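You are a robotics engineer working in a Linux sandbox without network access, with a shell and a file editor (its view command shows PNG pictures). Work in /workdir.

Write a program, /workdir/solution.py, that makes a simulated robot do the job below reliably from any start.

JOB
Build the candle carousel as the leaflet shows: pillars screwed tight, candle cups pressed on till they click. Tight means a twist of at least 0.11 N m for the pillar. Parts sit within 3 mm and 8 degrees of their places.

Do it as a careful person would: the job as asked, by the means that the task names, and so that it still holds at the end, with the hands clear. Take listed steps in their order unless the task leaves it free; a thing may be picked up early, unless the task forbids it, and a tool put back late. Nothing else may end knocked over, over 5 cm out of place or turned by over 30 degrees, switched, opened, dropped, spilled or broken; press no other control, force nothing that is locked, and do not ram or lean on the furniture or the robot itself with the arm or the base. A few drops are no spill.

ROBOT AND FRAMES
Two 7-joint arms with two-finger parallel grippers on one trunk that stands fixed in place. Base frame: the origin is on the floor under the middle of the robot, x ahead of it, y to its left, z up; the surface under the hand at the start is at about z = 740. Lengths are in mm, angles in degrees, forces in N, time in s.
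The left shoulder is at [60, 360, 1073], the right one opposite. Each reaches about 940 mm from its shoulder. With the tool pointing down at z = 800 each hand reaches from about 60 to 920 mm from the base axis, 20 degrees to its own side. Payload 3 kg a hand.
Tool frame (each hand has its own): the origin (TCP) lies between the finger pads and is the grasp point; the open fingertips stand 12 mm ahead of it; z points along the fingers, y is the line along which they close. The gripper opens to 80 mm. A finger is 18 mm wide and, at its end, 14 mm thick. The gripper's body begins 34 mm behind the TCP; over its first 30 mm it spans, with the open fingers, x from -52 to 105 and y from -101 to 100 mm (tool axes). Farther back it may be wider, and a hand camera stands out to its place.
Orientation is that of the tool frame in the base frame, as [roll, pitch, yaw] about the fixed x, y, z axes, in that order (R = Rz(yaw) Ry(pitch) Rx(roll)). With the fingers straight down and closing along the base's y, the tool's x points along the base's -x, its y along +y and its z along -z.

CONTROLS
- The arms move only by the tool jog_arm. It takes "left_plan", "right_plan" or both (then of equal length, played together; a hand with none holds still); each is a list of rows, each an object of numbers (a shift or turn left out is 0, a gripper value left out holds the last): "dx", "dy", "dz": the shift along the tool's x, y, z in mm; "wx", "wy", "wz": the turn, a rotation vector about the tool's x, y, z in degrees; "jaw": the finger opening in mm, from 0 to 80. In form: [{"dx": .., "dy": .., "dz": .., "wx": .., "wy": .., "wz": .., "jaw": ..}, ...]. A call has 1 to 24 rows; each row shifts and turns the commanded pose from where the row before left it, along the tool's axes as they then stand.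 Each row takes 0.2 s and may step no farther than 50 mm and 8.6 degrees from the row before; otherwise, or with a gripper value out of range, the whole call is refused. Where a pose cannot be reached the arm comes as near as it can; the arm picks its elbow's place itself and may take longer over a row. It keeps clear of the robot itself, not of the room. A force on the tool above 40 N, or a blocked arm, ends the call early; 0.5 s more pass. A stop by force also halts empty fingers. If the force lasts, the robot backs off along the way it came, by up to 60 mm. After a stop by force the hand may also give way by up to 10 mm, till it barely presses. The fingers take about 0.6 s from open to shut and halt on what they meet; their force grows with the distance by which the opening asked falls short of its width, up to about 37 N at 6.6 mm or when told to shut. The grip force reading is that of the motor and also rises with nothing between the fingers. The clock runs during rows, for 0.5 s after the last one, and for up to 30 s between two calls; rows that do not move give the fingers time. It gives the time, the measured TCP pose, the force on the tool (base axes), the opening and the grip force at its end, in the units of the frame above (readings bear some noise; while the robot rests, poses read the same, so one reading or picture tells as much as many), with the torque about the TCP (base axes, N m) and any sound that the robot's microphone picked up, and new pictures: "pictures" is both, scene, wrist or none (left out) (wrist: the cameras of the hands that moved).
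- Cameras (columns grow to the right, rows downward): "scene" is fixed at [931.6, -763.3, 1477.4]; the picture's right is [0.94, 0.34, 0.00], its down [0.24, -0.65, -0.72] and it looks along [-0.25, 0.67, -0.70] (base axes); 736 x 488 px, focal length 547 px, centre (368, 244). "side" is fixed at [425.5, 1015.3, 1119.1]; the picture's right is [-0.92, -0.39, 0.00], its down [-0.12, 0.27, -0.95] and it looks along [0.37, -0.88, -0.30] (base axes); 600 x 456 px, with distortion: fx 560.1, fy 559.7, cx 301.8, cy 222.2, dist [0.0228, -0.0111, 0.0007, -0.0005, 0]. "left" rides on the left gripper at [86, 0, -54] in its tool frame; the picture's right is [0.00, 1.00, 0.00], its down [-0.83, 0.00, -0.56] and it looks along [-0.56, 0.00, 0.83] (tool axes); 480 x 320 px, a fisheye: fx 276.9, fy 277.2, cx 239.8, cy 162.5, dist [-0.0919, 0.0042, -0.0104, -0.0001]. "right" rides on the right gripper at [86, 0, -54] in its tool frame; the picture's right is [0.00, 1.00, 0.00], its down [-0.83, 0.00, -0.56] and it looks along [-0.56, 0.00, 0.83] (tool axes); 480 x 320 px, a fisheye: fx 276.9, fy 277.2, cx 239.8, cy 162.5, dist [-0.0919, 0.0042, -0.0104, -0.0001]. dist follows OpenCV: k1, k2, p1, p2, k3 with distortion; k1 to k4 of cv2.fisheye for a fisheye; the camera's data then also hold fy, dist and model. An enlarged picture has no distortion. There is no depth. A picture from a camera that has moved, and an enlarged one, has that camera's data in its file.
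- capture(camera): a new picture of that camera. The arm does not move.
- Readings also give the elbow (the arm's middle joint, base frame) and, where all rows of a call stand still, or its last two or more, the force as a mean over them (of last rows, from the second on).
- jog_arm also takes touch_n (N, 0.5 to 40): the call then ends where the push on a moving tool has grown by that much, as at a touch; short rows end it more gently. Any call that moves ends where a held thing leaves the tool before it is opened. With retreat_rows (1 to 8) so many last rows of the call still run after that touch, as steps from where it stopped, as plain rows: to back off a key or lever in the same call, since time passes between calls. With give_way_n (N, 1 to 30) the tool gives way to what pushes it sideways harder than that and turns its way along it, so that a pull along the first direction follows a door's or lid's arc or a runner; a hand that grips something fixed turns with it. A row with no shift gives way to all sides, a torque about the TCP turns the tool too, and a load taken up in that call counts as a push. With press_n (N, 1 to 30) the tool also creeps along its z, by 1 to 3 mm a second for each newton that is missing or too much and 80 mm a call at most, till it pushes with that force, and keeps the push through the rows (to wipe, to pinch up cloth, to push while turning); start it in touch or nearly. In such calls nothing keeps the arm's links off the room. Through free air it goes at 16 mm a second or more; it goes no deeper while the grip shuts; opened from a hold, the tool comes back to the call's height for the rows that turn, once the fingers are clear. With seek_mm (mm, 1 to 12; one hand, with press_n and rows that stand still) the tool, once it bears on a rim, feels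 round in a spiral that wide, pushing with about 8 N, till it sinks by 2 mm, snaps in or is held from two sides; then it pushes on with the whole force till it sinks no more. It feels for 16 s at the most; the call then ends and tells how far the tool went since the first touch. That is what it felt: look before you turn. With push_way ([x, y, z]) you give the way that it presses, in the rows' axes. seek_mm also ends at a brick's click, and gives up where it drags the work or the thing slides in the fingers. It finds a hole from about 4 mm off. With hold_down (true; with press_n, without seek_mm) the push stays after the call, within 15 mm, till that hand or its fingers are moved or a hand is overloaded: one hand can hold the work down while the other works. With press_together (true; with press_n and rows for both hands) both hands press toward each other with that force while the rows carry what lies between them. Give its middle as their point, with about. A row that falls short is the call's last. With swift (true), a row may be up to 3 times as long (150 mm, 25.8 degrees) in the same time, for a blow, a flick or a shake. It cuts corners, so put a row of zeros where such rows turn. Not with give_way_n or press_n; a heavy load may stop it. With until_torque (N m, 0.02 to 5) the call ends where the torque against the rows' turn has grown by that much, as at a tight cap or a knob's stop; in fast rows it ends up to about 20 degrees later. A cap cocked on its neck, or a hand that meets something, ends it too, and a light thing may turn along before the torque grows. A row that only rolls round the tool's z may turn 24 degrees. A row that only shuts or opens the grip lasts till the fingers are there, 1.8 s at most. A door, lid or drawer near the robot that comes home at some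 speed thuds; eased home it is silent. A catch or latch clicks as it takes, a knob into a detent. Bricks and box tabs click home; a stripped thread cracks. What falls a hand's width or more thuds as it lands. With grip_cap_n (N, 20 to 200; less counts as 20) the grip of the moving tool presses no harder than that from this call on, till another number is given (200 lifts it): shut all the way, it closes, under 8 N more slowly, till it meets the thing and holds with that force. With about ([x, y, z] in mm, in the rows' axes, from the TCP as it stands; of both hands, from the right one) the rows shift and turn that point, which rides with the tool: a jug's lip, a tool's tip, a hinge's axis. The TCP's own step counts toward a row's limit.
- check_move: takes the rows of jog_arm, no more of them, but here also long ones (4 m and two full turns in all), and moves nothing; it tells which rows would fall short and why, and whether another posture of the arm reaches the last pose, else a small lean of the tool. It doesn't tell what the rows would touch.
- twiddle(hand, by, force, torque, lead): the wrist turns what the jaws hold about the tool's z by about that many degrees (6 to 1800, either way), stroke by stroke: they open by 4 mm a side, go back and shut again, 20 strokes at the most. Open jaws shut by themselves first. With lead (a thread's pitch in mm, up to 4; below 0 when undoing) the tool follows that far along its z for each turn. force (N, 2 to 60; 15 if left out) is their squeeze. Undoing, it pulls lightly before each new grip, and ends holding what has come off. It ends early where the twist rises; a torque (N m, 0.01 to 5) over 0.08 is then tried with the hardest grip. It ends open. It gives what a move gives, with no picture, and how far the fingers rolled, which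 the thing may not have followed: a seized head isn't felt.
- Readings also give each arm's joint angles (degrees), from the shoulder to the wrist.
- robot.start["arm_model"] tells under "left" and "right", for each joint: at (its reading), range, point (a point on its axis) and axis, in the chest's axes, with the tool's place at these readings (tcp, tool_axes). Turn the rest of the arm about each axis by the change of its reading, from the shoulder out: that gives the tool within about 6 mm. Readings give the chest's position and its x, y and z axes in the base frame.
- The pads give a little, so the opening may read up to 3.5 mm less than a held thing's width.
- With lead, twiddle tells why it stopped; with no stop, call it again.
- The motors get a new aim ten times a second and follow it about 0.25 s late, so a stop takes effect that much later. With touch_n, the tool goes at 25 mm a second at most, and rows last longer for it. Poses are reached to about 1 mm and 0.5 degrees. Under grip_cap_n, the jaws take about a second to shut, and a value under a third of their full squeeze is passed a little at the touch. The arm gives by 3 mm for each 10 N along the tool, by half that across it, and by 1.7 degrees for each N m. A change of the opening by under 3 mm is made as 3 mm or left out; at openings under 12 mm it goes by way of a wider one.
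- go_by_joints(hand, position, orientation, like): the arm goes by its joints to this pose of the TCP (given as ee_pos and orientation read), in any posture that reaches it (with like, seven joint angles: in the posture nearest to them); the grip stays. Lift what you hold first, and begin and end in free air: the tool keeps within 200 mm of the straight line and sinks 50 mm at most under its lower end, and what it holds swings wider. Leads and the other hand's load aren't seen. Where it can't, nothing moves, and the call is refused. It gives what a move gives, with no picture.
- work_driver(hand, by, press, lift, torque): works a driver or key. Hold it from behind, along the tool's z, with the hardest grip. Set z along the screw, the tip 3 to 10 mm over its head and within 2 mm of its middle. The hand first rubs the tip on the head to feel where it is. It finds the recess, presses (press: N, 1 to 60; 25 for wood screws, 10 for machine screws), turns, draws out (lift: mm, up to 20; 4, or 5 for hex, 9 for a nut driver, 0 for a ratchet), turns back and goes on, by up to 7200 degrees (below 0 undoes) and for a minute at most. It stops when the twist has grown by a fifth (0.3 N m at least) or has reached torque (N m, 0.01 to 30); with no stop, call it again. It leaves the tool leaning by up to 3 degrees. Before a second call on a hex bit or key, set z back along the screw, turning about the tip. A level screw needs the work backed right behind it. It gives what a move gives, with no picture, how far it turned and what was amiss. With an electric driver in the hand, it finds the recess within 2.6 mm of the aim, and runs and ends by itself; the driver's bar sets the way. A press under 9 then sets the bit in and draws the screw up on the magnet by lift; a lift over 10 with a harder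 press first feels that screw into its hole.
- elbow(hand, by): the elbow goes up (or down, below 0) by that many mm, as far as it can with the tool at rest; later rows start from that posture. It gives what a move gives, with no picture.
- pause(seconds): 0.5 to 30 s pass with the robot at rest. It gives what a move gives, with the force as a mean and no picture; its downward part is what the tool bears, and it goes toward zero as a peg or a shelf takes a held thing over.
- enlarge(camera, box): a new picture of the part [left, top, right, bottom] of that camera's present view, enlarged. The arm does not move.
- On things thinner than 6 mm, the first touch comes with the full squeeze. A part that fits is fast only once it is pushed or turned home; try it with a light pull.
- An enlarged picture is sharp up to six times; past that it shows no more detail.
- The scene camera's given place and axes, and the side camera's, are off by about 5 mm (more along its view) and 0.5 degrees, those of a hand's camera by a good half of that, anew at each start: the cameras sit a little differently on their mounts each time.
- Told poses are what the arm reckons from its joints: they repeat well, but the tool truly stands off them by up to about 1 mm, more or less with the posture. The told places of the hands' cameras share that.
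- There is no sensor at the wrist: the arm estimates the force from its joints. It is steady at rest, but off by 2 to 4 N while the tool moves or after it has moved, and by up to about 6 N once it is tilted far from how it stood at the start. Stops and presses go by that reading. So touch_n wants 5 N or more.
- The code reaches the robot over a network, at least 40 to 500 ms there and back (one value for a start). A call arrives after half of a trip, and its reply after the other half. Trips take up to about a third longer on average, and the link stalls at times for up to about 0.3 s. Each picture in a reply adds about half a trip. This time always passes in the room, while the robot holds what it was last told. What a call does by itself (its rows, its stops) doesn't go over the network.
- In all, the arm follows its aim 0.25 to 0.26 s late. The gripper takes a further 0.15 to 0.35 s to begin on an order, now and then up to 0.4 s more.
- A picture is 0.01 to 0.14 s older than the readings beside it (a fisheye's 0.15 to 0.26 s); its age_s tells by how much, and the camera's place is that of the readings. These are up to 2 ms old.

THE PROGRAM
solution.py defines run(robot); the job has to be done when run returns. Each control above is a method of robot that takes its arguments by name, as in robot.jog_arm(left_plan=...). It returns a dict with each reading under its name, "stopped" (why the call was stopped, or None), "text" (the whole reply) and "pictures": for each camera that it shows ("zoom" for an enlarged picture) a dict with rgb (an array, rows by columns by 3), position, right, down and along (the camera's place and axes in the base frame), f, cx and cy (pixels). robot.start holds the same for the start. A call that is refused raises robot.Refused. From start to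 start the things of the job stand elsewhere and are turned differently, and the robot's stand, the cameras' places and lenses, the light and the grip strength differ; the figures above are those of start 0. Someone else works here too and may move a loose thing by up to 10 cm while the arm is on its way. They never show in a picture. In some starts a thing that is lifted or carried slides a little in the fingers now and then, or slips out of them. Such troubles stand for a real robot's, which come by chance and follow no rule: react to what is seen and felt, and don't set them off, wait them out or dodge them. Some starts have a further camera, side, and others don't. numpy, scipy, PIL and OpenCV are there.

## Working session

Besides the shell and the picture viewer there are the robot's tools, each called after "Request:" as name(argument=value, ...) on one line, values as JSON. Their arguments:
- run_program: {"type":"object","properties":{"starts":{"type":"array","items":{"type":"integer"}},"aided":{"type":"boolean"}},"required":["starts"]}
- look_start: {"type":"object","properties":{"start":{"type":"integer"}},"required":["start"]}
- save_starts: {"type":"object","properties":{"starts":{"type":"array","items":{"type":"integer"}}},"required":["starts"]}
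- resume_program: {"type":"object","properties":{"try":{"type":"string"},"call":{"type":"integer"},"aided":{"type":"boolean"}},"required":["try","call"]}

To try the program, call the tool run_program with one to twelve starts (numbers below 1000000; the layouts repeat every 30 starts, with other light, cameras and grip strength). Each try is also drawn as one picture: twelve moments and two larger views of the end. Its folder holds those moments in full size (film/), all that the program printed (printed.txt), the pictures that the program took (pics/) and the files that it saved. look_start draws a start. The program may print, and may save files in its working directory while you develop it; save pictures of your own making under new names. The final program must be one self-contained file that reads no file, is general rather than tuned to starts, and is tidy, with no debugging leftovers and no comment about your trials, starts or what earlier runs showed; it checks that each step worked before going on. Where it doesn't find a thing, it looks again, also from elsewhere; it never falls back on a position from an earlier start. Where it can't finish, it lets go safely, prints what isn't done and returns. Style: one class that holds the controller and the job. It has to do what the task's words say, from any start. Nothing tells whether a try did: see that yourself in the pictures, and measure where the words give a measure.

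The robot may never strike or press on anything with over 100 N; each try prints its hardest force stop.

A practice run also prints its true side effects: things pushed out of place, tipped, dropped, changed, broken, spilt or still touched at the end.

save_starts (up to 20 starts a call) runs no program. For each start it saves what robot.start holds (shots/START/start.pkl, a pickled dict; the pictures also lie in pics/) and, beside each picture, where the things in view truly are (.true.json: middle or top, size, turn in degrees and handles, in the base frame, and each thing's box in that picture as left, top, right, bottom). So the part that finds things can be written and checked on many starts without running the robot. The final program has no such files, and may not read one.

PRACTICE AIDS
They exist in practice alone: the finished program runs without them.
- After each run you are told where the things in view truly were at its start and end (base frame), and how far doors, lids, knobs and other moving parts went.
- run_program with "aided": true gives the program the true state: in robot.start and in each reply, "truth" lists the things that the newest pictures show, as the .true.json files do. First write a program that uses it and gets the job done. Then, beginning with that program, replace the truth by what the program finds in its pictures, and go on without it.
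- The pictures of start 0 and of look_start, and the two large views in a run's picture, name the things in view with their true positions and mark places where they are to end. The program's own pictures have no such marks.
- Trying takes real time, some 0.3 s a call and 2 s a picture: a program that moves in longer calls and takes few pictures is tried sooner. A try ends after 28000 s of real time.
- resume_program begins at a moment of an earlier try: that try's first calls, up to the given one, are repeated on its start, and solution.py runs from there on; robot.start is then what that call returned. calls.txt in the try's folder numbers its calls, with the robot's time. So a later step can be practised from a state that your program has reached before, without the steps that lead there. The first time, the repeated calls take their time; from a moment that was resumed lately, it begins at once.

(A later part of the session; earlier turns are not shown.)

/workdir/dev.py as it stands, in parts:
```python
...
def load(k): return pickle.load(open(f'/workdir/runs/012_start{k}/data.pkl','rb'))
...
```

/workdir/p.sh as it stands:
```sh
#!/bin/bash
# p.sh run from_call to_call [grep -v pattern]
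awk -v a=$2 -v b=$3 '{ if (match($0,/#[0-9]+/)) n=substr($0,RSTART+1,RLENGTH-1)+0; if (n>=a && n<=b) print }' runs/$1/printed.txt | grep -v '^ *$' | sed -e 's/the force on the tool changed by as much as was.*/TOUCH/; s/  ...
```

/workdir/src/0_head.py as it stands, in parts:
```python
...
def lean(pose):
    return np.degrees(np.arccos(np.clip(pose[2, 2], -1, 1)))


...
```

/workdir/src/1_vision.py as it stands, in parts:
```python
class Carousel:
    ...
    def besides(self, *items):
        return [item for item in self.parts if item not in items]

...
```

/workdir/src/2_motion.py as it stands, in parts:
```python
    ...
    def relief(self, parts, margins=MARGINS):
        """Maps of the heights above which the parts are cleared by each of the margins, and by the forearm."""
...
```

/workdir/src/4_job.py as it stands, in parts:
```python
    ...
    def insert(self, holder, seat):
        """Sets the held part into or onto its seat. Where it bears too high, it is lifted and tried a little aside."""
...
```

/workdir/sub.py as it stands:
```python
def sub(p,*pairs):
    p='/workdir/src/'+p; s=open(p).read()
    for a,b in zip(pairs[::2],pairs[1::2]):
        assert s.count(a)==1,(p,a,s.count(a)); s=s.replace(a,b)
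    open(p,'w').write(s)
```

View /workdir/runs/035_start186/film.png

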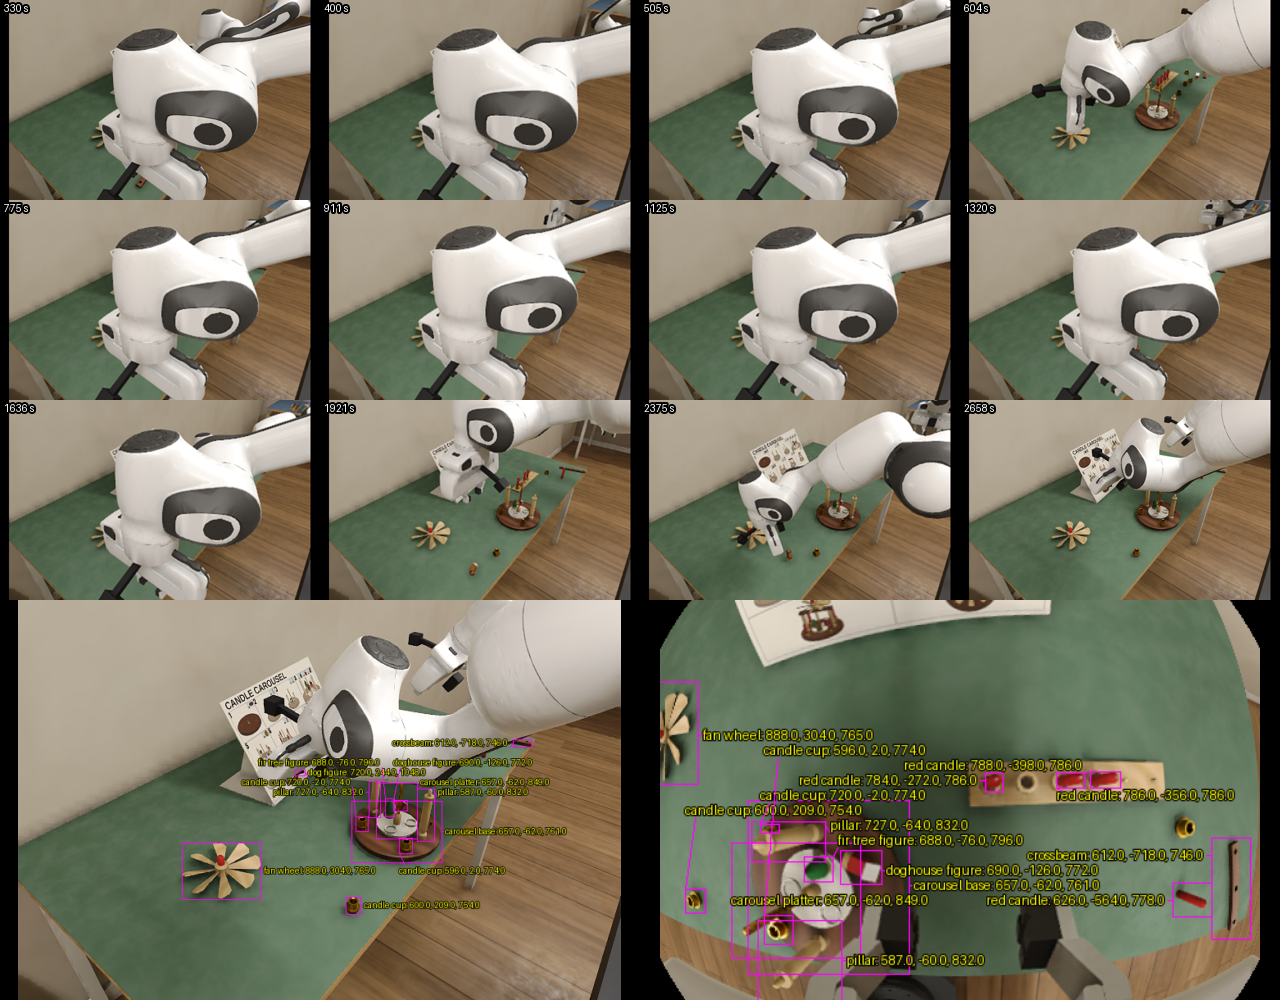

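```bash
cd /workdir && W=170 ./p.sh 035_start186 464 600 | head -190
```

```text
#464 t1400 ===== work cpu 2
 #465 right {} [548.8, -10.6, 956.8] F [1.6, 0.2, -1.5] Mz 0.13 w 33.0 ['right hand out of reach, approached as far as the arm can: row 12 (row 12: joint 7 at its end (1 
 #466 right {} [695.1, 82.8, 1002.6] F [0.7, 1.1, -1.8] Mz 0.13 w 33.0 ['right hand out of reach, approached as far as the arm can: row 16 (row 16: the arm is stretched; 
 #467 right {} [695.1, 83.6, 1002.1] F [0.9, 1.2, -0.7] Mz 0.17 w 33.0 ['right hand out of reach, approached as far as the arm can: row 1 (row 1: the arm is stretched; sh
 #468 right {} [664.9, -119.1, 1041.8] F [1.1, 0.4, -0.5] Mz 0.03 w 33.0 ['right hand out of reach, approached as far as the arm can: row 9 (row 9: joint 7 at its end (1 
 #469 right {} [664.0, -121.5, 1041.4] F [1.8, 0.4, -0.6] Mz 0.05 w 33.0 ['right hand out of reach, approached as far as the arm can: row 1 (row 1: joint 7 at its end (1 
#469 t1412 glide calls 5 err [ 44. 298.5 -58.6] [-31.8, 87.6, 110.2, 93.6, -92.9, 112.9, -208.6]
#469 t1412 !!!!! the right hand does not reach its goal
#469 t1412 ===== mishap cpu 3
Looking again, because the right hand does not reach its goal.
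 #471 right {} [663.5, -121.5, 1051.4] F [2.8, 0.2, -1.8] Mz -0.06 w 33.0 ['right hand out of reach, approached as far as the arm can: row 2 (row 2: joint 7 at its end (1
#471 t1414 ===== work cpu 3
#484 t1456 fit leaflet W q0.50 (994.2 -159.0 740.0 | 8.4 l0.0) d [-0.6 -0.2 0. ] 
#484 t1456 fit base W q0.34 (653.7 -64.0 740.0 | -1.8 l0.0) d [-6.1 -4.7 0. ] err -0.3 -1.0 0.5 yaw 0.2
#484 t1456 fit fan W q0.55 (886.7 303.4 740.0 | 7.9 l0.0) d [-0.1 0.3 0. ] err -1.3 -0.6 0.0 yaw -0.1
#484 t1456 fit rack W q0.38 (786.1 -384.8 740.0 | -88.1 l0.0) d [-0.1 -0.5 0. ] 
#484 t1456 fit beam W q0.39 (613.9 -716.4 740.0 | -164.7 l0.0) d [ 0.6 -1. 0. ] err 1.9 1.6 0.0 yaw -0.7
#484 t1456 fit cup W q0.38 (675.8 -417.4 740.0 | -0.2 l0.0) d [ 0.3 -0.1 0. ] err 0.8 -0.4 0.0
#484 t1456 fit cup W q0.32 (664.1 -472.2 740.0 | 0.3 l0.0) d [-1.3 -0.4 0. ] err -0.9 -0.2 0.0
#484 t1456 fit cup W q0.41 (658.2 -298.1 740.0 | -0.4 l0.0) d [0.5 1.2 0. ] err 0.2 -0.1 0.0
#484 t1456 fit cup W q0.43 (658.2 -298.0 740.0 | -0.1 l0.0) d [ 1.2 -1. 0. ] err 0.2 -0.0 0.0
#484 t1456 fit cup W q0.27 (670.0 -291.9 750.2 | -149.7 l67.0) d [ 0.5 11.5 0. ] err 0.8 -0.4 1.6
#484 t1456 fit cup W q0.23 (669.8 -292.1 757.5 | 30.2 l105.0) d [16.3 20.9 0. ] err 0.1 -0.9 -0.1
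#484 t1456 fit cup W q0.49 (656.5 -299.2 768.0 | 179.8 l180.0) d [-0.5 0.8 0. ] err -1.5 -1.2 0.0
#484 t1456 FOUND cup (656.5 -299.2 768.0 | 179.8 l180.0) seen 0.89 err -1.5 -1.2 0.0
#484 t1456 fit cup W q0.32 (726.2 -554.7 740.0 | 0.2 l0.0) d [-0.3 0.2 0. ] 
#484 t1456 fit candle W q0.31 (626.1 -563.1 740.0 | -119.9 l0.0) d [-0.5 0.7 0. ] err 0.1 0.9 3.5
#486 t1474 glide calls 2 err [-0.9 -1.1 -1.2] [-33.8, -21.3, 8.5, 139.7, 3.4, 61.3, -117.4]
#489 t1483 fit cup W q0.24 (654.3 -303.6 768.0 | 179.5 l180.0) d [-2.2 -4.3 0. ] err -3.7 -5.6 0.0
#489 t1483 fit cup W q0.58 (657.4 -298.0 740.0 | 0.4 l0.0) d [ 0.4 -1. 0. ] err -0.6 0.0 0.0
#489 t1483 fit cup W q0.25 (650.3 -310.7 750.2 | 60.7 l67.0) d [-10.1 -18.9 0. ] err -1.4 -1.5 1.6
#489 t1483 fit cup W q0.29 (655.8 -308.7 757.5 | -105.5 l105.0) d [8.4 0.9 0. ] err 1.4 2.4 -0.1
#489 t1483 fit cup W q0.25 (654.2 -303.5 768.0 | 179.9 l180.0) d [-2.8 -3.5 0. ] err -3.8 -5.5 0.0
#489 t1483 FOUND cup (657.4 -298.0 740.0 | 0.4 l0.0) seen 0.68 err -0.6 0.0 0.0
#493 t1497 fit cup W q0.54 (656.9 -298.3 740.0 | 1.1 l0.0) d [-0.5 -0.4 0. ] err -1.1 -0.3 0.0
#493 t1497 fit cup W q0.53 (656.9 -298.3 740.0 | 0.6 l0.0) d [-0.1 1.7 0. ] err -1.1 -0.3 0.0
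#493 t1497 fit cup W q0.24 (657.7 -285.3 750.2 | -94.4 l67.0) d [0.7 4.9 0. ] err -1.3 -0.1 1.6
#493 t1497 fit cup W q0.24 (656.8 -308.6 757.5 | -89.1 l105.0) d [-3.7 4.5 0. ] err -1.4 3.0 -0.1
#493 t1497 fit cup W q0.32 (656.9 -298.5 768.0 | 179.9 l180.0) d [-0.1 1.5 0. ] err -1.1 -0.5 0.0
#493 t1497 FOUND cup (656.9 -298.3 740.0 | 1.1 l0.0) seen 0.66 err -1.1 -0.3 0.0
#494 t1497 ===== cup cpu 32
#494 t1497 PICK cup right score 16.7 az -74 tilt -10 (656.9 -298.3 740.0 | 1.1 l0.0)
#498 t1514 fit cup W q0.66 (656.9 -298.7 740.0 | 1.1 l0.0) d [ 0. -0.4 0. ] err -1.1 -0.7 0.0
#502 t1522 fit cup held Z q0.45 (655.7 -298.8 770.0 | 1.0 l0.1) d [-1.6 0.6 -0.2] err -0.3 0.2 -0.0
#502 t1522 fit cup held Z q0.52 (656.0 -300.2 770.4 | 1.1 l1.8) d [ 0.3 -1.3 0.4] err -0.1 -0.7 0.4
#502 t1522 fit cup held Z q0.45 (655.5 -298.1 769.7 | 1.0 l1.1) d [-0.5 2. -0.6] err -0.4 0.6 -0.3
#502 t1522 HELD cup (655.7 -298.8 770.0 | 1.0 l0.1) d [-1.6 0.6 -0.2] err -0.3 0.2 -0.0
#502 t1522 opening 20.9 38.0 joints [-60.7, 80.2, 74.5, 108.0, -75.8, 67.7, -64.2]
#505 t1532 fit base W q0.55 (654.2 -64.8 740.0 | -1.8 l0.0) d [ 0.4 -0.8 0. ] err 0.2 -1.8 0.5 yaw 0.2
#506 t1532 fit cup held Z q0.42 (717.0 -5.2 803.8 | 118.2 l0.1) d [-0.9 -1.1 0.1] err -1.0 -2.2 -0.2
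#506 t1532 fit cup held Z q0.41 (716.5 -5.7 803.6 | 118.2 l1.3) d [-0.5 -0.5 -0.2] err -1.3 -2.4 -0.4
#506 t1532 fit cup held Z q0.42 (716.5 -5.6 803.6 | 118.2 l1.3) d [0. 0. 0.] err -1.3 -2.4 -0.4
#506 t1532 HELD cup (717.0 -5.2 803.8 | 118.2 l0.1) d [-0.9 -1.1 0.1] err -1.0 -2.2 -0.2
#508 t1536 fit cup held Z q0.38 (718.2 -4.3 790.4 | 118.2 l0.1) d [ 0.2 0.4 -0.2] err -0.8 -1.3 -0.6
#508 t1536 HELD cup (718.2 -4.3 790.4 | 118.2 l0.1) d [ 0.2 0.4 -0.2] err -0.8 -1.3 -0.6
#508 t1536 fit base Z F q0.79 (654.3 -65.0 740.0 | -1.8 l0.0) d [ 0.2 -0.2 0. ] err 0.3 -2.0 0.5 yaw 0.2
 #511 right {'touch_n': 6} [719.5, -2.1, 788.9] F [0.8, -0.2, 0.7] Mz 0.1 w 20.9 row 9: TOUCH
#511 t1542 touch 1.2 off [-0.3 -0.4] [0.2 0.6] az 43
 #512 right {'press_n': 6} [719.6, -2.1, 788.8] F [-1.4, -1.5, 6.3] Mz 0.11 w 20.9
#512 t1543 PROUD cup 6 [1.1 0.3 0.6]
 #513 right {'press_n': 14} [719.8, -1.9, 788.6] F [-3.8, -2.8, 13.6] Mz 0.11 w 20.9
#513 t1546 PROUD cup 14 [0.9 0.5 0.8]
 #514 right {'press_n': 20} [720.7, -1.6, 787.2] F [-5.2, -3.2, 21.1] Mz 0.06 w 20.8 ['heard: snap']
#514 t1548 PROUD cup 20 [-0.5 1.5 1.2]
#517 t1553 glide calls 2 err [ 0.5 -0.1 0.7] [1.2, 83.0, 72.9, 49.2, -72.7, 91.9, -175.3]
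#518 t1553 fit base W q0.57 (656.4 -63.4 740.0 | -1.6 l0.0) d [2.3 1.4 0. ] err -0.6 -1.4 0.5 yaw 0.4
#518 t1553 ===== cup cpu 39
#518 t1553 PICK cup right score 18.0 az -105 tilt -10 (675.8 -417.4 740.0 | -0.2 l0.0)
#521 t1565 glide calls 2 err [ 1.1 -0.1 1.1] [-68.4, 70.1, 70.0, 107.2, -67.4, 59.2, -46.5]
#522 t1565 fit cup W q0.60 (674.5 -417.9 740.0 | -0.2 l0.0) d [-1.3 -0.4 0. ] err -0.5 -0.9 0.0
#525 t1572 glide calls 1 err [ 1.3 -0.3 1. ] [-67.6, 72.1, 67.9, 106.6, -69.6, 57.7, -46.2]
#526 t1572 fit cup held Z q0.39 (675.6 -416.9 769.0 | -0.2 l0.0) d [ 0.3 0.9 -0.7] err -0.4 0.1 -1.0
#526 t1572 fit cup held Z q0.38 (675.8 -416.4 768.8 | -0.2 l0.8) d [ 0.1 0.5 -0.2] err -0.3 0.4 -1.2
#526 t1572 fit cup held Z q0.48 (675.2 -418.5 769.5 | -0.2 l2.1) d [-0.5 -2. 0.7] err -0.6 -1.0 -0.5
#526 t1572 HELD cup (675.6 -416.9 769.0 | -0.2 l0.0) d [ 0.3 0.9 -0.7] err -0.4 0.1 -1.0
#526 t1572 opening 21.1 38.0 joints [-67.6, 72.1, 67.9, 106.6, -69.6, 57.7, -46.2]
#528 t1584 glide calls 2 err [ 0.4 -0.8 1.5] [-7.5, 49.7, 49.9, 102.2, -58.5, 56.0, 118.4]
#529 t1584 fit base W q0.48 (656.7 -63.0 740.0 | -1.6 l0.0) d [0.3 0.4 0. ] err -0.3 -1.0 0.5 yaw 0.4
#530 t1584 fit cup held Z q0.35 (596.8 -1.4 804.4 | -123.1 l0.3) d [ 0.6 -1.3 -0.1] err 0.9 -1.5 -0.6
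#530 t1584 fit cup held Z q0.39 (596.9 -1.6 804.4 | -123.1 l0.5) d [ 0.1 -0.1 -0. ] err 0.9 -1.5 -0.6
#530 t1584 fit cup held Z q0.39 (597.1 -1.8 804.3 | -123.1 l0.5) d [ 0.2 -0.2 -0.1] err 1.0 -1.6 -0.7
#530 t1584 HELD cup (596.8 -1.4 804.4 | -123.1 l0.3) d [ 0.6 -1.3 -0.1] err 0.9 -1.5 -0.6
#531 t1588 glide calls 1 err [ 0.2 -0.8 1.4] [-5.2, 49.7, 46.9, 101.8, -57.7, 54.1, 118.9]
#532 t1588 fit cup held Z q0.35 (596.1 0.3 791.8 | -123.6 l0.3) d [-0.3 0.2 0.4] err 0.2 -0.7 -0.2
#532 t1588 HELD cup (596.1 0.3 791.8 | -123.6 l0.3) d [-0.3 0.2 0.4] err 0.2 -0.7 -0.2
#532 t1588 fit base Z F q0.54 (657.3 -63.2 740.0 | -1.6 l0.0) d [ 0.6 -0.2 0. ] err 0.3 -1.2 0.5 yaw 0.4
#533 t1590 glide calls 1 err [ 0.1 -0.8 1.6] [-3.1, 50.7, 44.1, 101.2, -57.7, 52.1, 119.1]
 #535 right {'touch_n': 6} [595.5, 2.7, 789.5] F [1.1, 0.3, -0.9] Mz 0.33 w 21.1 row 8: TOUCH
#535 t1594 touch 1.3 off [-0. -0.8] [-0. 0.3] az 132
 #536 right {'press_n': 6} [595.7, 2.8, 789.3] F [-1.2, -1.7, 7.2] Mz 0.34 w 21.1
#536 t1595 PROUD cup 6 [1.1 0.2 0.4]
 #537 right {'press_n': 14} [595.7, 2.8, 789.2] F [-0.6, -1.3, 11.5] Mz 0.33 w 21.1
#537 t1597 PROUD cup 14 [1. 0.3 0.4]
 #538 right {'press_n': 20} [596.1, 3.0, 788.0] F [-3.1, -4.2, 19.4] Mz 0.32 w 21.1 ['heard: snap']
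#538 t1599 PROUD cup 20 [-0.2 0.7 0.6]
#541 t1604 glide calls 2 err [ 0.2 -0.7 -0.3] [-2.1, 45.1, 43.0, 102.6, -51.9, 52.1, 116.2]
#542 t1604 fit base W q0.48 (656.8 -62.4 740.0 | -1.6 l0.0) d [0. 0.6 0. ] err -0.2 -0.4 0.5 yaw 0.4
#542 t1604 ===== cup cpu 46
#542 t1604 PICK cup right score 18.1 az -90 tilt -10 (664.1 -472.2 740.0 | 0.3 l0.0)
#547 t1619 fit cup W q0.66 (664.2 -471.9 740.0 | 0.3 l0.0) d [0. 0.3 0. ] err -0.8 0.1 0.0
#551 t1627 fit cup held Z q0.38 (663.7 -471.3 770.2 | 0.3 l0.0) d [-0.7 0.6 -0.6] err -0.3 0.7 -0.8
#551 t1627 fit cup held Z q0.42 (663.7 -470.6 770.0 | 0.3 l0.8) d [ 0. 0.6 -0.2] err -0.3 1.2 -1.0
#551 t1627 fit cup held Z q0.46 (663.8 -470.4 769.9 | 0.3 l0.9) d [ 0.1 0.3 -0.1] err -0.2 1.4 -1.1
#551 t1627 HELD cup (663.7 -471.3 770.2 | 0.3 l0.0) d [-0.7 0.6 -0.6] err -0.3 0.7 -0.8
#551 t1627 opening 20.7 37.8 joints [-68.9, 65.6, 62.9, 105.9, -60.0, 55.3, -70.3]
#554 t1636 !!!!! the dog is no longer where it was
#554 t1636 ===== mishap cpu 50
Looking again, because the dog is no longer where it was.
#555 t1636 fit cup held Z q0.41 (717.4 -126.5 804.2 | 28.1 l0.3) d [-0.5 0.3 0.2] err -0.7 0.5 -0.8
#555 t1636 fit cup held Z q0.46 (717.1 -126.0 804.0 | 28.1 l0.9) d [-0.2 0.5 -0.2] err -0.8 0.8 -1.0
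#555 t1636 fit cup held Z q0.45 (717.1 -126.0 804.0 | 28.1 l0.9) d [-0. 0. -0.] err -0.9 0.8 -1.0
#555 t1636 HELD cup (717.4 -126.5 804.2 | 28.1 l0.3) d [-0.5 0.3 0.2] err -0.7 0.5 -0.8
#555 t1636 !!!!! let_go ~~~~~~~~~~~~~^^^^^^^^^
 File "solution.py", line 1537, in mount
 self.insert(holder, seat)
 ~~~~~~~~~~~^^^^^^^^^^^^^^
 File "solution.py", line 1360, in insert
 view = self.glance(hand)
 File "solution.py", line 852, in glance
 raise RuntimeError(f'the {item.kind} is no longer where it was')
RuntimeError: the dog is no longer where it was
During handling of the above exception, another exception occurred:
Traceback (most recent call last):
 File "solution.py", line 1697, in let_go
 try: return super().let_go()
 ~~~~~~~~~~~~~~^^
 File "solution.py", line 1220, in let_go
 attitudes, maps = [item.pose] + [np.eye(4)] * (lean(item.pose) < 45), self.relief(self.besides(item))
 ~~~~~~~~~~~~^~~~~~~~~~~~~~~~~~~~~~~~
TypeError: can't multiply sequence by non-int of type 'numpy.bool'
#555 t1636 ===== work cpu 51
#568 t1673 fit leaflet W q0.51 (994.5 -158.8 740.0 | 8.5 l0.0) d [0.3 0.2 0. ] 
#568 t1673 fit base W q0.37 (656.0 -62.7 740.0 | -1.7 l0.0) d [-0.8 -0.3 0. ] err -1.0 -0.7 0.5 yaw 0.3
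#568 t1673 fit fan W q0.51 (886.9 303.2 740.0 | 7.9 l0.0) d [ 0.2 -0.3 0. ] err -1.1 -0.8 0.0 yaw -0.1
#568 t1673 fit rack W q0.39 (786.0 -384.6 740.0 | -88.2 l0.0) d [-0. 0.2 0. ] 
#568 t1673 fit beam W q0.36 (613.3 -715.6 740.0 | -164.5 l0.0) d [-0.6 0.8 0. ] err 1.3 2.4 0.0 yaw -0.5
#568 t1673 fit cup held W q0.27 (736.6 -241.8 1029.6 | 89.4 l44.0) d [-0.4 -0.3 0. ] err -1.1 -0.7 -1.4
#568 t1673 fit cup held W q0.16 (894.9 231.0 740.0 | -0.0 l0.0) d [-2.1 -3. 0. ] 
#568 t1673 fit cup held W q0.22 (875.3 293.9 750.2 | -120.1 l67.0) d [-10.6 14.9 0. ] 
#568 t1673 fit cup held W q0.24 (884.3 277.8 757.5 | -15.8 l105.0) d [26. 8.6 0. ] 
#568 t1673 fit cup held W q0.11 (869.5 281.6 768.0 | 179.9 l180.0) d [-3.5 -0.4 0. ] 
#568 t1673 FOUND cup (736.6 -241.8 1029.6 | 89.4 l44.0) seen 0.60 err -1.1 -0.7 -1.4
#568 t1673 fit cup W q0.32 (726.5 -554.6 740.0 | 0.2 l0.0) d [0.3 0. 0. ] 
#568 t1673 fit candle W q0.33 (626.2 -561.7 740.0 | -119.9 l0.0) d [0.1 1.4 0. ] err 0.2 2.3 3.5
#568 t1673 fit dog W q0.11 (655.0 -23.8 770.0 | -179.7 l0.0) d [-2.7 5. 0. ] 
#568 t1673 fit dog W q0.15 (582.9 262.6 740.0 | -0.4 l0.0) d [-2.1 -1.4 0. ] err -5.1 -2.5 14.5 yaw -66.4
#568 t1673 fit dog W q0.19 (567.9 268.6 751.1 | -13.0 l84.0) d [ 2.7 -1.5 0. ] err 0.9 -1.7 2.5 yaw -79.0
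#568 t1673 fit dog W q0.33 (567.4 272.2 751.6 | 64.6 l94.0) d [ 0.7 -1.8 0. ] err -0.5 -1.1 0.9 yaw -1.4
#568 t1673 fit dog W q0.18 (566.0 270.6 755.0 | -15.7 l106.0) d [0.3 0.6 0. ] err -1.7 -0.7 1.4 yaw -81.7
#568 t1673 fit dog W q0.23 (565.3 262.8 751.6 | -85.9 l94.0) d [ 0.8 -3.2 0. ] err -1.1 -2.5 0.9 yaw -151.9
#568 t1673 FOUND dog (567.4 272.2 751.6 | 64.6 l94.0) seen 0.70 err -0.5 -1.1 0.9 yaw -1.4
#572 t1707 fit cup held W q0.43 (669.6 -257.6 1060.5 | -75.4 l0.2) d [ 0. -1.1 0. ] err 0.6 -0.6 -0.5
#572 t1707 fit cup held W q0.15 (769.0 -260.8 740.0 | -0.0 l0.0) d [1. 3.2 0. ] 
#572 t1707 fit cup held W q0.29 (756.9 -261.1 750.2 | 0.9 l67.0) d [-7.6 -5.3 0. ] 
#572 t1707 fit cup held W q0.16 (764.3 -251.8 757.5 | 105.2 l105.0) d [5. 8.4 0. ] 
#572 t1707 fit cup held W q0.15 (788.7 -264.1 768.0 | 179.9 l180.0) d [-0.3 2.9 0. ] 
#572 t1707 FOUND cup (669.6 -257.6 1060.5 | -75.4 l0.2) seen 0.72 err 0.6 -0.6 -0.5
#576 t1721 fit cup held W q0.22 (710.1 -298.6 1060.4 | -16.1 l0.6) d [ 0.5 -0.4 0. ] err 0.0 0.3 -0.6
#576 t1721 fit cup held W q0.10 (769.2 -260.8 740.0 | -0.1 l0.0) d [-1.8 3.2 0. ] 
#576 t1721 fit cup held W q0.21 (779.2 -278.9 750.2 | 91.5 l67.0) d [ 14.3 -18. 0. ] 
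#576 t1721 fit cup held W q0.15 (760.9 -265.5 757.5 | -166.9 l105.0) d [-6.5 -8.1 0. ] 
#576 t1721 fit cup held W q0.12 (789.1 -264.1 768.0 | -180.0 l180.0) d [0.1 2.9 0. ] 
#576 t1721 FOUND cup (710.1 -298.6 1060.4 | -16.1 l0.6) seen 0.25 err 0.0 0.3 -0.6
#580 t1740 fit dog W q0.32 (567.0 271.5 751.6 | 64.2 l94.0) d [-0.4 -0.7 0. ] err -1.0 -1.9 0.9 yaw -1.8
#580 t1740 fit dog W q0.13 (577.5 250.5 740.0 | -178.8 l0.0) d [-1.5 -1.5 0. ] err -14.5 -14.6 14.5 yaw 115.2
#580 t1740 fit dog W q0.24 (603.1 244.8 751.1 | 137.8 l84.0) d [ 37.9 -25.3 0. ] err -4.4 -4.3 2.5 yaw 71.8
#580 t1740 fit dog W q0.32 (567.2 271.7 751.6 | 63.5 l94.0) d [ 0.5 -2.3 0. ] err -1.0 -1.9 0.9 yaw -2.5
#580 t1740 fit dog W q0.25 (607.0 249.7 755.0 | 146.8 l106.0) d [ 41.3 -20.3 0. ] err -2.4 -2.6 1.4 yaw 80.8
#580 t1740 fit dog W q0.28 (602.6 244.8 751.6 | 53.9 l94.0) d [ 38. -21.2 0. ] err -5.1 -4.8 0.9 yaw -12.1
#580 t1740 FOUND dog (567.0 271.5 751.6 | 64.2 l94.0) seen 0.67 err -1.0 -1.9 0.9 yaw -1.8
#583 t1759 fit dog W q0.37 (568.0 272.0 751.6 | 62.2 l94.0) d [1. 0.5 0. ] err -0.3 -2.2 0.9 yaw -3.8
#583 t1759 fit dog W q0.12 (580.0 252.8 740.0 | 153.3 l0.0) d [-5. -2.2 0. ] err -11.7 -11.3 14.5 yaw 87.3
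#583 t1759 fit dog W q0.18 (570.0 271.5 751.1 | -34.4 l84.0) d [4.8 1.4 0. ] err -0.5 -6.8 2.5 yaw -100.4
#583 t1759 fit dog W q0.37 (567.8 271.8 751.6 | 62.8 l94.0) d [ 1.1 -2.2 0. ] err -0.4 -2.1 0.9 yaw -3.2
#583 t1759 fit dog W q0.22 (565.3 270.2 755.0 | -16.2 l106.0) d [-0.3 0.2 0. ] err -2.4 -1.3 1.4 yaw -82.2
#583 t1759 fit dog W q0.22 (567.7 271.7 751.6 | -114.6 l94.0) d [3.2 5.7 0. ] err -1.8 -4.9 0.9 yaw 179.4
#583 t1759 FOUND dog (568.0 272.0 751.6 | 62.2 l94.0) seen 0.74 err -0.3 -2.2 0.9 yaw -3.8
#584 t1759 fit dog W q0.30 (567.1 272.4 751.7 | 65.0 l97.2) d [-0.9 0.4 0.1] err -0.9 -0.5 -0.2 yaw -1.0
#584 t1759 PICK cup right score 18.9 az -90 tilt -0 (598.8 209.7 837.9 | 15.0 l0.5)
 #585 right {} [600.0, 208.2, 865.0] F [1.6, 1.0, -1.3] Mz 0.24 w 32.5 ['heard: thud']
#587 t1788 fit cup held W q0.05 (598.8 206.2 891.1 | 0.0 l9.6) d [0. 0. 0.] err -1.3 -0.5 150.9
#587 t1788 !!!!! the cup is not where it was
#587 t1788 ===== mishap cpu 131
Looking again, because the cup is not where it was.
#588 t1788 fit cup held Z q0.02 (598.8 206.2 891.1 | 0.0 l9.6) d [0. 0. 0.] err -1.3 -0.5 150.9
#588 t1788 fit cup held Z q0.03 (598.8 206.2 891.1 | 0.0 l9.6) d [0. 0. 0.] err -1.3 -0.5 150.9
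#588 t1788 fit cup held Z q0.00 (598.8 206.2 891.1 | 0.0 l9.6) d [0. 0. 0.] err -1.3 -0.5 150.9
#588 t1788 HELD cup (598.8 206.2 891.1 | 0.0 l9.6) d [0. 0. 0.] err -1.3 -0.5 150.9
#588 t1788 !!!!! let_go joints',s.reading[plan.hand+'_joint angles'])
 ~~~~~~~~~~~~^^^^^^^^^^^^^^^^
```

```bash
cd /workdir && python3 - <<'E'
import pickle,sys
sys.path.insert(0,'.')
L=pickle.load(open('runs/035_start186/log.pkl','rb'))
last={}
for e in L['log']:
    for t in e['truth']:
        if 'figure' in t['name']:
            k=(tuple(round(x/6) for x in t['centre']),round(t['tilt']/10))
            if last.get(t['name'])!=k and 'house' in t['name']: print(e['views'][-1]['call'],t['name'],t['centre'],t['tilt'])
            last[t['name']]=k
E
W=170 ./p.sh 033_start186 455 470 ' fit '; diff <(cut -d' ' -f1-2,4 runs/033_start186/calls.txt | head -464) <(cut -d' ' -f1-2,4 runs/035_start186/calls.txt | head -464) | head
```

```text
484 doghouse figure [688.0, -128.0, 772.0] 86
#460 t1390 HELD cup (657.0 -298.8 769.5 | -0.1 l0.1) d [-0.2 1. -0.3] err -1.0 0.2 -0.5
#460 t1390 opening 21.1 38.1 joints [5.9, 34.4, -1.5, 113.2, 18.3, 35.4, -115.3]
 #461 right {} [679.0, -270.0, 817.6] F [1.1, 0.5, -1.0] Mz 0.22 w 0.0 row 4: the held thing left the tool; the commanded pose is now the measured one ['stopped in row 4 
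#461 t1392 glide calls 1 err [ -46.3 -271.7 -12.6] [6.2, 35.2, 0.6, 107.5, 13.9, 40.7, -121.4]
#461 t1392 !!!!! the right hand was stopped on its way: stopped in row 4: the held thing left the tool; the commanded pose is now the measured one
#461 t1392 ===== mishap cpu 416
Looking again, because the right hand was stopped on its way: stopped in row 4: the held thing left the tool; the commanded pose is now the measured one.
#464 t1396 ===== work cpu 417
153,406c153,406
< 153 408.9 jog_arm
< 154 410.9 jog_arm
< 155 416.6 jog_arm
< 156 419.6 jog_arm
< 157 420.8 jog_arm
< 158 420.9 capture
< 159 427.5 jog_arm
< 160 428.3 jog_arm
< 161 428.4 capture
```

```bash
cd /workdir && python3 - <<'E'
from sub import sub
sub('4_job.py',"""                attitudes, maps = [item.pose] + [np.eye(4)] * (lean(item.pose) < 45), self.relief(self.besides(item))
""","""                attitudes = [item.pose, np.eye(4)] if lean(item.pose) < 45 else [item.pose]
                maps = self.relief(self.besides(item))
""")
E
cat lg.py; cat src/1_vision.py
```

```text
from dev import *
import json,zlib,os,sys
from PIL import Image
def pics(run): return sorted(glob.glob(f'/workdir/runs/{run}/pics/*.png'),key=lambda f:int(os.path.basename(f).split('_')[0]))
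def loadpic(f):
    j=dict(json.load(open(f[:-4]+'.json'))); j['rgb']=np.array(Image.open(f).convert('RGB')); return j
def log(run): return pickle.load(open(f'/workdir/runs/{run}/log.pkl','rb'))
def state(run,call):
    c=Carousel.__new__(Carousel); c.__dict__.update(pickle.loads(zlib.decompress(log(run)['states'][call]))); return c
class Run:
    def __init__(s,name):
        s.name=name; G=log(name); s.L=G['log']; s.S=G['states']
        calls=[int(l.split()[0]) for l in open(f'/workdir/runs/{name}/calls.txt') if l.split()[-1] in('capture','enlarge')]
        fs=[f for f in pics(name) if not os.path.basename(f).startswith('000')]
        s.file=dict(zip(calls[-len(fs):] if len(fs)<len(calls) else calls,fs)); s.cache={}
        s.last=pickle.loads(zlib.decompress(s.S[max(s.S)]))
    def view(s,tag,label=False):
        if tag['call'] not in s.cache:
            if len(s.cache)>8: s.cache.clear()
            s.cache[tag['call']]=C.make_view(loadpic(s.file[tag['call']]),tag['corr'],C.hand_parts(tag['tool'],tag['opening']))
        v=s.cache[tag['call']]; v.tag=tag
        if label and not hasattr(v,'labels'): C.label(v,s.last['greens'][tag['hand']])
        return v
    def parts(s,e):
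        P={t[0]:SimpleNamespace(serial=t[0],kind=t[1],pose=t[2].copy(),holder=t[3],fast=len(t)>4 and t[4],doubtful=False,shaken=False) for t in e['parts']}
        for p in P.values(): p.holder=P.get(p.holder) if p.holder is not None else None
        return P
    def kind(s,e): return [t[1] for t in e['parts'] if t[0]==e['item']][0]
    def find(s,call,kind): return [e for e in s.L if e['views'][-1]['call']==call and s.kind(e)==kind]
    def ctl(s,e,label=False,cls=None):
        c=(cls or Carousel).__new__(cls or Carousel); c.__dict__.update(s.last); P=s.parts(e); c.parts=list(P.values())
        tag=e['views'][-1]; c.active=tag['hand']; c.held=P.get(e['held']); c.tool=lambda h:tag['tool']; c.reading={c.active+'_opening':tag['opening']}
        if c.held: c.grasp=np.linalg.inv(c.held.pose)@tag['tool']
        return c,P[e['item']],[s.view(t,label) for t in e['views']]
def fmt(T): return '(%.1f %.1f %.1f | %.1f l%.1f)'%(*T[:3,3],heading(T),lean(T))
def true_of(e,kind,T):
    L=[t for t in e['truth'] if KIND.get(t['name'])==kind]
    m=carry(T,shape(kind).middle)
    return min(L,key=lambda t:np.linalg.norm(t['centre']-m)) if L else None
RUNS21=[f'021_start{k}' for k in (120,121,123,125,127,131,132,135,137,140,143,146)]
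class Carousel:
    """The controller and the job. A step that goes wrong raises RuntimeError, and is tried again after a new look."""

    def __init__(self, robot):
        self.robot, self.reading = robot, dict(robot.start)
        self.arms, self.chest = robot.start['arm_model'], shift(*robot.start['chest position'])
        self.lenses = {hand: robot.start['pictures'][hand] for hand in HANDS}
        self.aims = {hand: self.tool(hand) for hand in HANDS}
        self.mounts = {hand: np.linalg.inv(self.tool(hand)) @ self.camera_pose(self.lenses[hand]) for hand in HANDS}
        self.corrections = {hand: np.eye(4) for hand in HANDS}
        self.greens, self.surveys = {}, 0
        self.table, self.inland, self.site = 740, None, None
        self.active, self.held, self.grasp, self.origin = None, None, None, None
        self.opened, self.bare_tint = 80, 0.0
        self.parts = [new_part(kind, NOWHERE) for kind in KINDS]
        rack = self.the('rack')
        self.parts += [new_part(kind, rack.pose @ slot, rack)
                       for kind, slots in (('pillar', SPIKES), ('candle', HOLDERS)) for slot in slots]

    def the(self, kind):
        return next(item for item in self.parts if item.kind == kind)

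    def stack(self, item):
        """The part and all that stands on it."""
        return [item] + [upper for other in self.parts if other.holder is item for upper in self.stack(other)]

    def besides(self, *items):
        return [item for item in self.parts if item not in items]

    def put_at(self, item, pose):
        change = pose @ np.linalg.inv(item.pose)
        for other in self.stack(item):
            other.pose = change @ other.pose

    # ------------------------------------------------------------------ measuring by edges

    @staticmethod
    def fisheye(picture, rays):
        """Where rays, given in the camera's axes, meet a fisheye picture."""
        off_axis = np.linalg.norm(rays[..., :2], axis=-1, keepdims=True) + 1e-9
        angle = np.minimum(np.arctan2(off_axis, rays[..., 2:]), 1.25)
        bent = angle * np.polyval([*picture['dist'][::-1], 1], angle ** 2)
        return (picture['cx'], picture['cy']) + rays[..., :2] * bent / off_axis * (picture['f'], picture['fy'])

    @staticmethod
    def camera_pose(picture):
        pose, axes = shift(*picture['position']), np.column_stack([picture[k] for k in ('right', 'down', 'along')])
        pose[:3, :3] = Rotation.from_matrix(axes).as_matrix()
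        return pose

    def make_view(self, picture, correction=np.eye(4), screens=()):
        """A picture without distortion, with its camera's pose and the parts of the hand that stand in it."""
        rgb, focal = np.asarray(picture['rgb'], np.float32), picture['f']
        centre = np.array([picture['cx'], picture['cy']]) - 0.5
        if picture.get('model') == 'fisheye':
            focal, centre = 330, np.array([450.0, 280.0])
            rays = np.dstack([*np.meshgrid(np.arange(900) - centre[0], np.arange(560) - centre[1]),
                              np.full((560, 900), focal)])
            rgb = self.sample(rgb, self.fisheye(picture, rays) - 0.5)
        smooth = cv2.GaussianBlur(rgb, (0, 0), 0.9)
        light = cv2.GaussianBlur(rgb.mean(2), (0, 0), 6)[..., None] + 25
        gx = cv2.Sobel(smooth, cv2.CV_32F, 1, 0, scale=1 / 8) / light
        gy = cv2.Sobel(smooth, cv2.CV_32F, 0, 1, scale=1 / 8) / light
        tensor = np.dstack([(gx * gx - gy * gy).sum(2), 2 * (gx * gy).sum(2)])
        return SimpleNamespace(
            camera=self.camera_pose(picture) @ correction, focal=focal, centre=centre, screens=list(screens),
            rgb=rgb, slopes=(gx, gy), grain=tensor / (np.linalg.norm(tensor, axis=2, keepdims=True) + 0.05 ** 2))

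    @staticmethod
    def project(view, points):
        local = (points - view.camera[:3, 3]) @ view.camera[:3, :3]
        return view.centre + view.focal * local[..., :2] / np.maximum(local[..., 2:], 1)

    @staticmethod
    def in_frame(view, pixels, margin=3):
        return ((pixels > margin) & (pixels < np.array(view.rgb.shape[1::-1]) - 1 - margin)).all(-1)

    @staticmethod
    def sample(image, pixels):
        pixels = np.asarray(pixels, np.float32)
        return cv2.remap(image, pixels[..., 0], pixels[..., 1], cv2.INTER_LINEAR)

    @staticmethod
    def entries(item, eye, points):
        """For each point and each solid of the part: how far along the way from the eye it is entered, if at all."""
        form, inverse = shape(item.kind), np.linalg.inv(item.pose)
        normals, offsets = form.planes[:, :3].T, form.planes[:, 3] + 0.12
        start, end = (np.float32(carry(inverse, p) @ normals + offsets) for p in (eye, points))
        cut = start / np.where(np.abs(start - end) < 1e-6, 1e-6, start - end)
        enter = np.maximum.reduceat(np.where(start > 0, np.where(end > 0, 2, cut), 0), form.firsts, 1)
        leave = np.minimum.reduceat(np.where((start <= 0) & (end > 0), cut, 1), form.firsts, 1)
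        return np.where(enter < leave, enter, np.inf)

    def in_sight(self, view, points, screens):
        """Which points the camera sees past the given parts."""
        seen = np.ones(len(points), bool)
        eye = view.camera[:3, 3]
        rays = points - eye
        for screen in screens:
            form = shape(screen.kind)
            middle = carry(screen.pose, form.middle) - eye
            nearest = rays * np.clip(rays @ middle / (rays * rays).sum(1), 0, 1)[:, None]
            near = np.flatnonzero(seen & (np.linalg.norm(nearest - middle, axis=1) < form.radius))
            if len(near):
                seen[near] = np.isinf(self.entries(screen, eye, points[near])).all(1)
        return seen

    def outline(self, view, parts, screens):
        """Points a few pixels apart on the parts' visible edges, with the edges' normals in the picture."""
        edges = []
        for item in parts:
            form = shape(item.kind)
            eye = carry(np.linalg.inv(item.pose), view.camera[:3, 3])
            facing = (form.sides[..., :3] @ eye + form.sides[..., 3] > 0).sum(1)
            edges.append(carry(item.pose, form.edges[(facing == 1) | (facing == 2) & form.sharp]))
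        edges = np.concatenate(edges)
        ends = self.project(view, edges)
        along = ends[:, 1] - ends[:, 0]
        lengths = np.minimum(np.linalg.norm(along, axis=1), 1500) + 1e-6
        reach = np.cumsum(lengths)
        marks = np.arange(1, reach[-1], np.clip(reach[-1] / 500, 2, 5))
        k = np.searchsorted(reach, marks)
        points = edges[k, 1] + (edges[k, 0] - edges[k, 1]) * ((reach[k] - marks) / lengths[k])[:, None]
        normals = along[k, ::-1] * (1, -1) / (np.linalg.norm(along[k], axis=1, keepdims=True) + 1e-9)
        keep = np.flatnonzero(self.in_frame(view, self.project(view, points)))
        keep = keep[self.in_sight(view, points[keep], [*parts, *screens, *view.screens])]
        return points[keep], normals[keep]

    def traces(self, views, parts, screens, frame, spread, focus):
        """For each view the outline's pixels and normals, how the pixels follow each freedom, and their weights.

        Edges that run in a rare direction weigh more, so that a long part's sides don't outvote its ends.
        """
        result = []
        for view in views:
            points, normals = self.outline(view, parts, screens)
            if focus:
                wanted = focus(carry(np.linalg.inv(parts[0].pose), points))
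                points, normals = points[wanted], normals[wanted]
            if len(points) > 8:
                pixels = self.project(view, points)
                nudged = [carry(self.displacement(frame, step), points) for step in np.diag(spread) * 0.01]
                follow = np.stack([(self.project(view, p) - pixels) * 100 for p in nudged], -1)
                weights = ((normals @ normals[::4].T) ** 8 + 0.02).mean(1) ** -0.6
                result.append((view, pixels, normals, follow, weights / weights.mean()))
        return result

    @staticmethod
    def displacement(frame, step):
        return frame @ shift(*step[:3]) @ turn(*step[3:]) @ np.linalg.inv(frame)

    def search_edges(self, traces, tries):
        """The step, in units of the spread, that lays the outlines best on the pictures' edges."""
        random = np.random.default_rng(0)
        sweep = max(np.sqrt((follow ** 2).sum((1, 2)).mean()) for *_, follow, _ in traces)
        best, width = np.zeros((1, 6)), 1.0
        while True:
            steps = best[random.integers(len(best), size=tries)] + random.uniform(-width, width, (tries, 6))
            steps[:len(best)] = best
            scores = np.zeros(tries)
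            for view, pixels, normals, follow, weights in traces:
                few = slice(None, None, 1 + len(pixels) // 300)
                grain = cv2.GaussianBlur(view.grain, (0, 0), max(0.8, sweep * width / 14))
                found = self.sample(grain, pixels[few] + np.einsum('nij,sj->sni', follow[few], steps, optimize=True))
                doubled = np.c_[normals[:, 0] ** 2 - normals[:, 1] ** 2, 2 * normals.prod(1)] * weights[:, None]
                scores += found.reshape(tries, -1) @ doubled[few].ravel().astype(np.float32) * few.step
            best = steps[np.argsort(-scores)[:12]]
            if sweep * width < 12:
                return best[0]
            width, tries = width / 3, max(tries // 2, 200)

    def nearest_edges(self, view, pixels, normals, width):
        """How far along its normal each pixel lies from an edge of the picture, and how clear that edge is."""
        offsets = np.arange(-3 * width - 1, 3 * width + 1.1, 0.5)
        line = pixels[:, None] + offsets[:, None] * normals[:, None]
        gx, gy = (self.sample(slope, line) for slope in view.slopes)
        nx, ny = normals.T[..., None, None]
        across, along = (np.linalg.norm(g, axis=2) for g in (gx * nx + gy * ny, gx * ny - gy * nx))
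        before, here, after = across[:, :-2], across[:, 1:-1], across[:, 2:]
        clear = np.maximum(here - 1.5 * along[:, 1:-1], 0) * ((here >= before) & (here > after))
        clear = clear ** 2 / (clear ** 2 + 0.03 ** 2)
        k = (np.arange(len(pixels)), np.argmax(clear * np.exp(-0.5 * (offsets[1:-1] / width / 1.5) ** 2), 1))
        peak = 0.25 * (after[k] - before[k]) / np.maximum(2 * here[k] - before[k] - after[k], 1e-6)
        return offsets[1:-1][k[1]] + np.clip(peak, -0.5, 0.5), clear[k]

    def fit(self, parts, views, spread, screens, frame, tries=1500, focus=None):
        """Moves the parts as one till their outline lies on the pictures' edges.

        The spread gives the shifts and turns, in the frame's axes, by which they may be off. The focus tells which
        points, in the first part's frame, count. Returns the share of the outline that found an edge.
        """
        spread, origins = np.array(spread, float), [item.pose for item in parts]
        step, support = np.zeros(6), 0.0
        for widths in ((), (3, 2.5, 2), (1.5, 1.2, 1.2)):
            traces = self.traces(views, parts, screens, frame, spread, focus)
            if not traces:
                return 0.0
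            change = self.search_edges(traces, tries) if tries and not widths else np.zeros(6)
            for width in widths:
                matrix, vector, found = 4 * np.eye(6), -4 * (step + change), []
                for view, pixels, normals, follow, weights in traces:
                    gaps, clear = self.nearest_edges(view, pixels + follow @ change, normals, width)
                    found.append(weights * clear / (1 + (gaps / width) ** 2) ** 2)
                    rows = np.einsum('ni,nij->nj', normals, follow)
                    matrix += 0.3 * (rows.T * found[-1]) @ rows
                    vector += 0.3 * (rows.T * found[-1]) @ gaps
                change += np.linalg.solve(matrix, vector)
                support = np.concatenate(found).mean()
            step += change * (spread > 0)
            for item, origin in zip(parts, origins):
                item.pose = self.displacement(frame, step * spread) @ origin
        return support

    @staticmethod
    def hand_parts(tool, opening):
        """The two pads, the two fingers and the palm."""
        sides = [tool @ turn(z=a) @ shift(y=opening / 2) for a in (0, 180)]
        return [new_part(kind, side) for kind in ('pad', 'finger') for side in sides] + [new_part('palm', tool)]

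    # ------------------------------------------------------------------ finding by colours

    @staticmethod
    def table_colour(view):
        red, green, blue = np.moveaxis(view.rgb, 2, 0)
        return np.median(view.rgb[(green > 1.04 * red) & (green > 1.08 * blue)], 0)

    def silhouette(self, view, parts, grow=0):
        """The pixels that the parts cover."""
        mask = np.zeros(view.rgb.shape[:2], np.uint8)
        for item in parts:
            for dots in shape(item.kind).dots:
                points = carry(item.pose, dots)
                points = points[(points - view.camera[:3, 3]) @ view.camera[:3, 2] > 10]
                if len(points):
                    cv2.fillConvexPoly(mask, cv2.convexHull(self.project(view, points).round().astype(np.int32)), 1)
        return cv2.dilate(mask, np.ones((2 * grow + 1,) * 2, np.uint8)) > 0

    def label(self, view, green):
        """Gives each pixel of the view its colour's number."""
        logs = np.log(cv2.GaussianBlur(view.rgb, (0, 0), 0.7) + 4) - np.log(green + 4)
        tint = np.dstack([logs[..., 0] - logs[..., 1], logs[..., 2] - logs[..., 1], logs.mean(2)])
        gaps = []
        for first, last, scatter in COLOURS.values():
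            offset, stretch = (tint - first) / scatter, np.subtract(last, first) / scatter
            along = np.clip(offset @ stretch / (stretch @ stretch), 0, 1)
            gaps.append(np.linalg.norm(offset - along[..., None] * stretch, axis=2))
        view.labels = np.argmin([*gaps, np.full_like(gaps[0], 3.2)], 0).astype(np.uint8)
        view.labels[self.silhouette(view, view.screens, 3) | (view.rgb.max(2) < 4)] = HIDDEN
        return view

    @staticmethod
    def merits(kind, colour):
        """What a pixel of each colour counts where this colour of the part is expected."""
        names = list(COLOURS)
        merit = np.full(HIDDEN + 1, -0.3, np.float32)
        merit[[names.index(c) for c, _ in SOLIDS[kind] if c in names]] = 0.4
        if colour == 'red':
            merit[names.index('brown')] = 0.6
        merit[[0, names.index(colour) if colour in names else OTHER, HIDDEN]] = -1, 1, 0
        return np.float32([0.1] + [-1] * OTHER + [0]) if colour == 'table' else merit

    def likeness(self, item, views, screens):
        """How well the pictures bear the part's colours where it is thought to be: -1 to 1, and 0 if unseen."""
        points = carry(item.pose, [point for colour, point in shape(item.kind).inner if colour != 'table'])
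        merits = np.array([self.merits(item.kind, colour) for colour, _ in SOLIDS[item.kind]])
        total, number = 0.0, 0.25 * len(points)
        for view in views:
            seen = points[self.in_frame(view, self.project(view, points)) & self.in_sight(view, points, screens)]
            found = view.labels[tuple(self.project(view, seen).round().astype(int).T[::-1])]
            total += merits[self.entries(item, view.camera[:3, 3], seen).argmin(1), found].sum()
            number += (found != HIDDEN).sum()
        return total / number

    @staticmethod
    def plan_view(view, labels, z):
        """A view's labels laid on the plane at height z, on every second cell of the table's map."""
        cells = np.array([[0, 2 * CELL, CORNER[0]], [2 * CELL, 0, CORNER[1]], [0, 0, z]])
        cells[:, 2] -= view.camera[:3, 3]
        lens = np.array([[view.focal, 0, view.centre[0]], [0, view.focal, view.centre[1]], [0, 0, 1]])
        return cv2.warpPerspective(labels, lens @ view.camera[:3, :3].T @ cells, (EXTENT[0] // 2, EXTENT[1] // 2),
                                   flags=cv2.WARP_INVERSE_MAP | cv2.INTER_NEAREST, borderValue=HIDDEN)

    def find_table(self, views):
        """Maps how far each spot lies within the table's edge, and hides what the views show beyond it."""
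        green = np.any([self.plan_view(view, view.labels, self.table) == 0 for view in views], 0)
        green = cv2.morphologyEx(np.uint8(green), cv2.MORPH_OPEN, np.ones((9, 9), np.uint8))
        top = np.zeros_like(green)
        cv2.fillConvexPoly(top, cv2.convexHull(cv2.findNonZero(green)), 1)
        self.inland = cv2.distanceTransform(top, cv2.DIST_L2, 5) * 2 * CELL
        cells = np.argwhere(self.inland > 8)
        points = np.c_[CORNER + 2 * CELL * cells, np.full(len(cells), self.table)]
        for view in views:
            mask = np.zeros_like(view.labels)
            cv2.fillConvexPoly(mask, cv2.convexHull(self.project(view, points).astype(np.int32)), 1)
            view.labels[mask == 0] = HIDDEN

    def search(self, stack, poses, views, known, region):
        """Slides a stack in each of these poses over a region; returns the pose in which its colours fit best."""
        marks = [(item.kind, colour, carry(np.linalg.inv(stack[0].pose) @ item.pose, point))
                 for item in stack for colour, point in shape(item.kind).inner][::1 + len(stack) // 2]
        labels = [np.where(self.silhouette(view, known, 2), HIDDEN, view.labels) for view in views]

        @lru_cache(None)
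        def evidence(kind, colour, level):
            merit = np.resize(np.int16(self.merits(kind, colour) * 10), 256)
            table = np.dstack([merit, np.int16(merit != 0) * 10])
            layers = sum(cv2.LUT(cv2.merge([self.plan_view(view, seen, level)] * 2), table)
                         for view, seen in zip(views, labels))
            return np.pad(layers, ((100, 100), (100, 100), (0, 0)))

        best, (rows, columns) = (-1, None), self.inland.shape
        for pose in poses:
            sums = np.zeros((rows, columns, 2), np.int16)
            for kind, colour, point in marks:
                x, y, z = carry(pose, point)
                i, j = 100 + round(x / 2 / CELL), 100 + round(y / 2 / CELL)
                sums += evidence(kind, colour, 4 * round(z / 4))[i:i + rows, j:j + columns]
            scores = sums[..., 0] / (sums[..., 1] + np.float32(6 * len(marks))) * region
            scores = cv2.GaussianBlur(scores, (0, 0), 0.8)
            if scores.max() > best[0]:
                spot = CORNER + 2 * CELL * np.array(np.unravel_index(scores.argmax(), scores.shape))
                best = scores.max(), shift(*spot) @ pose
        return best[1]
```

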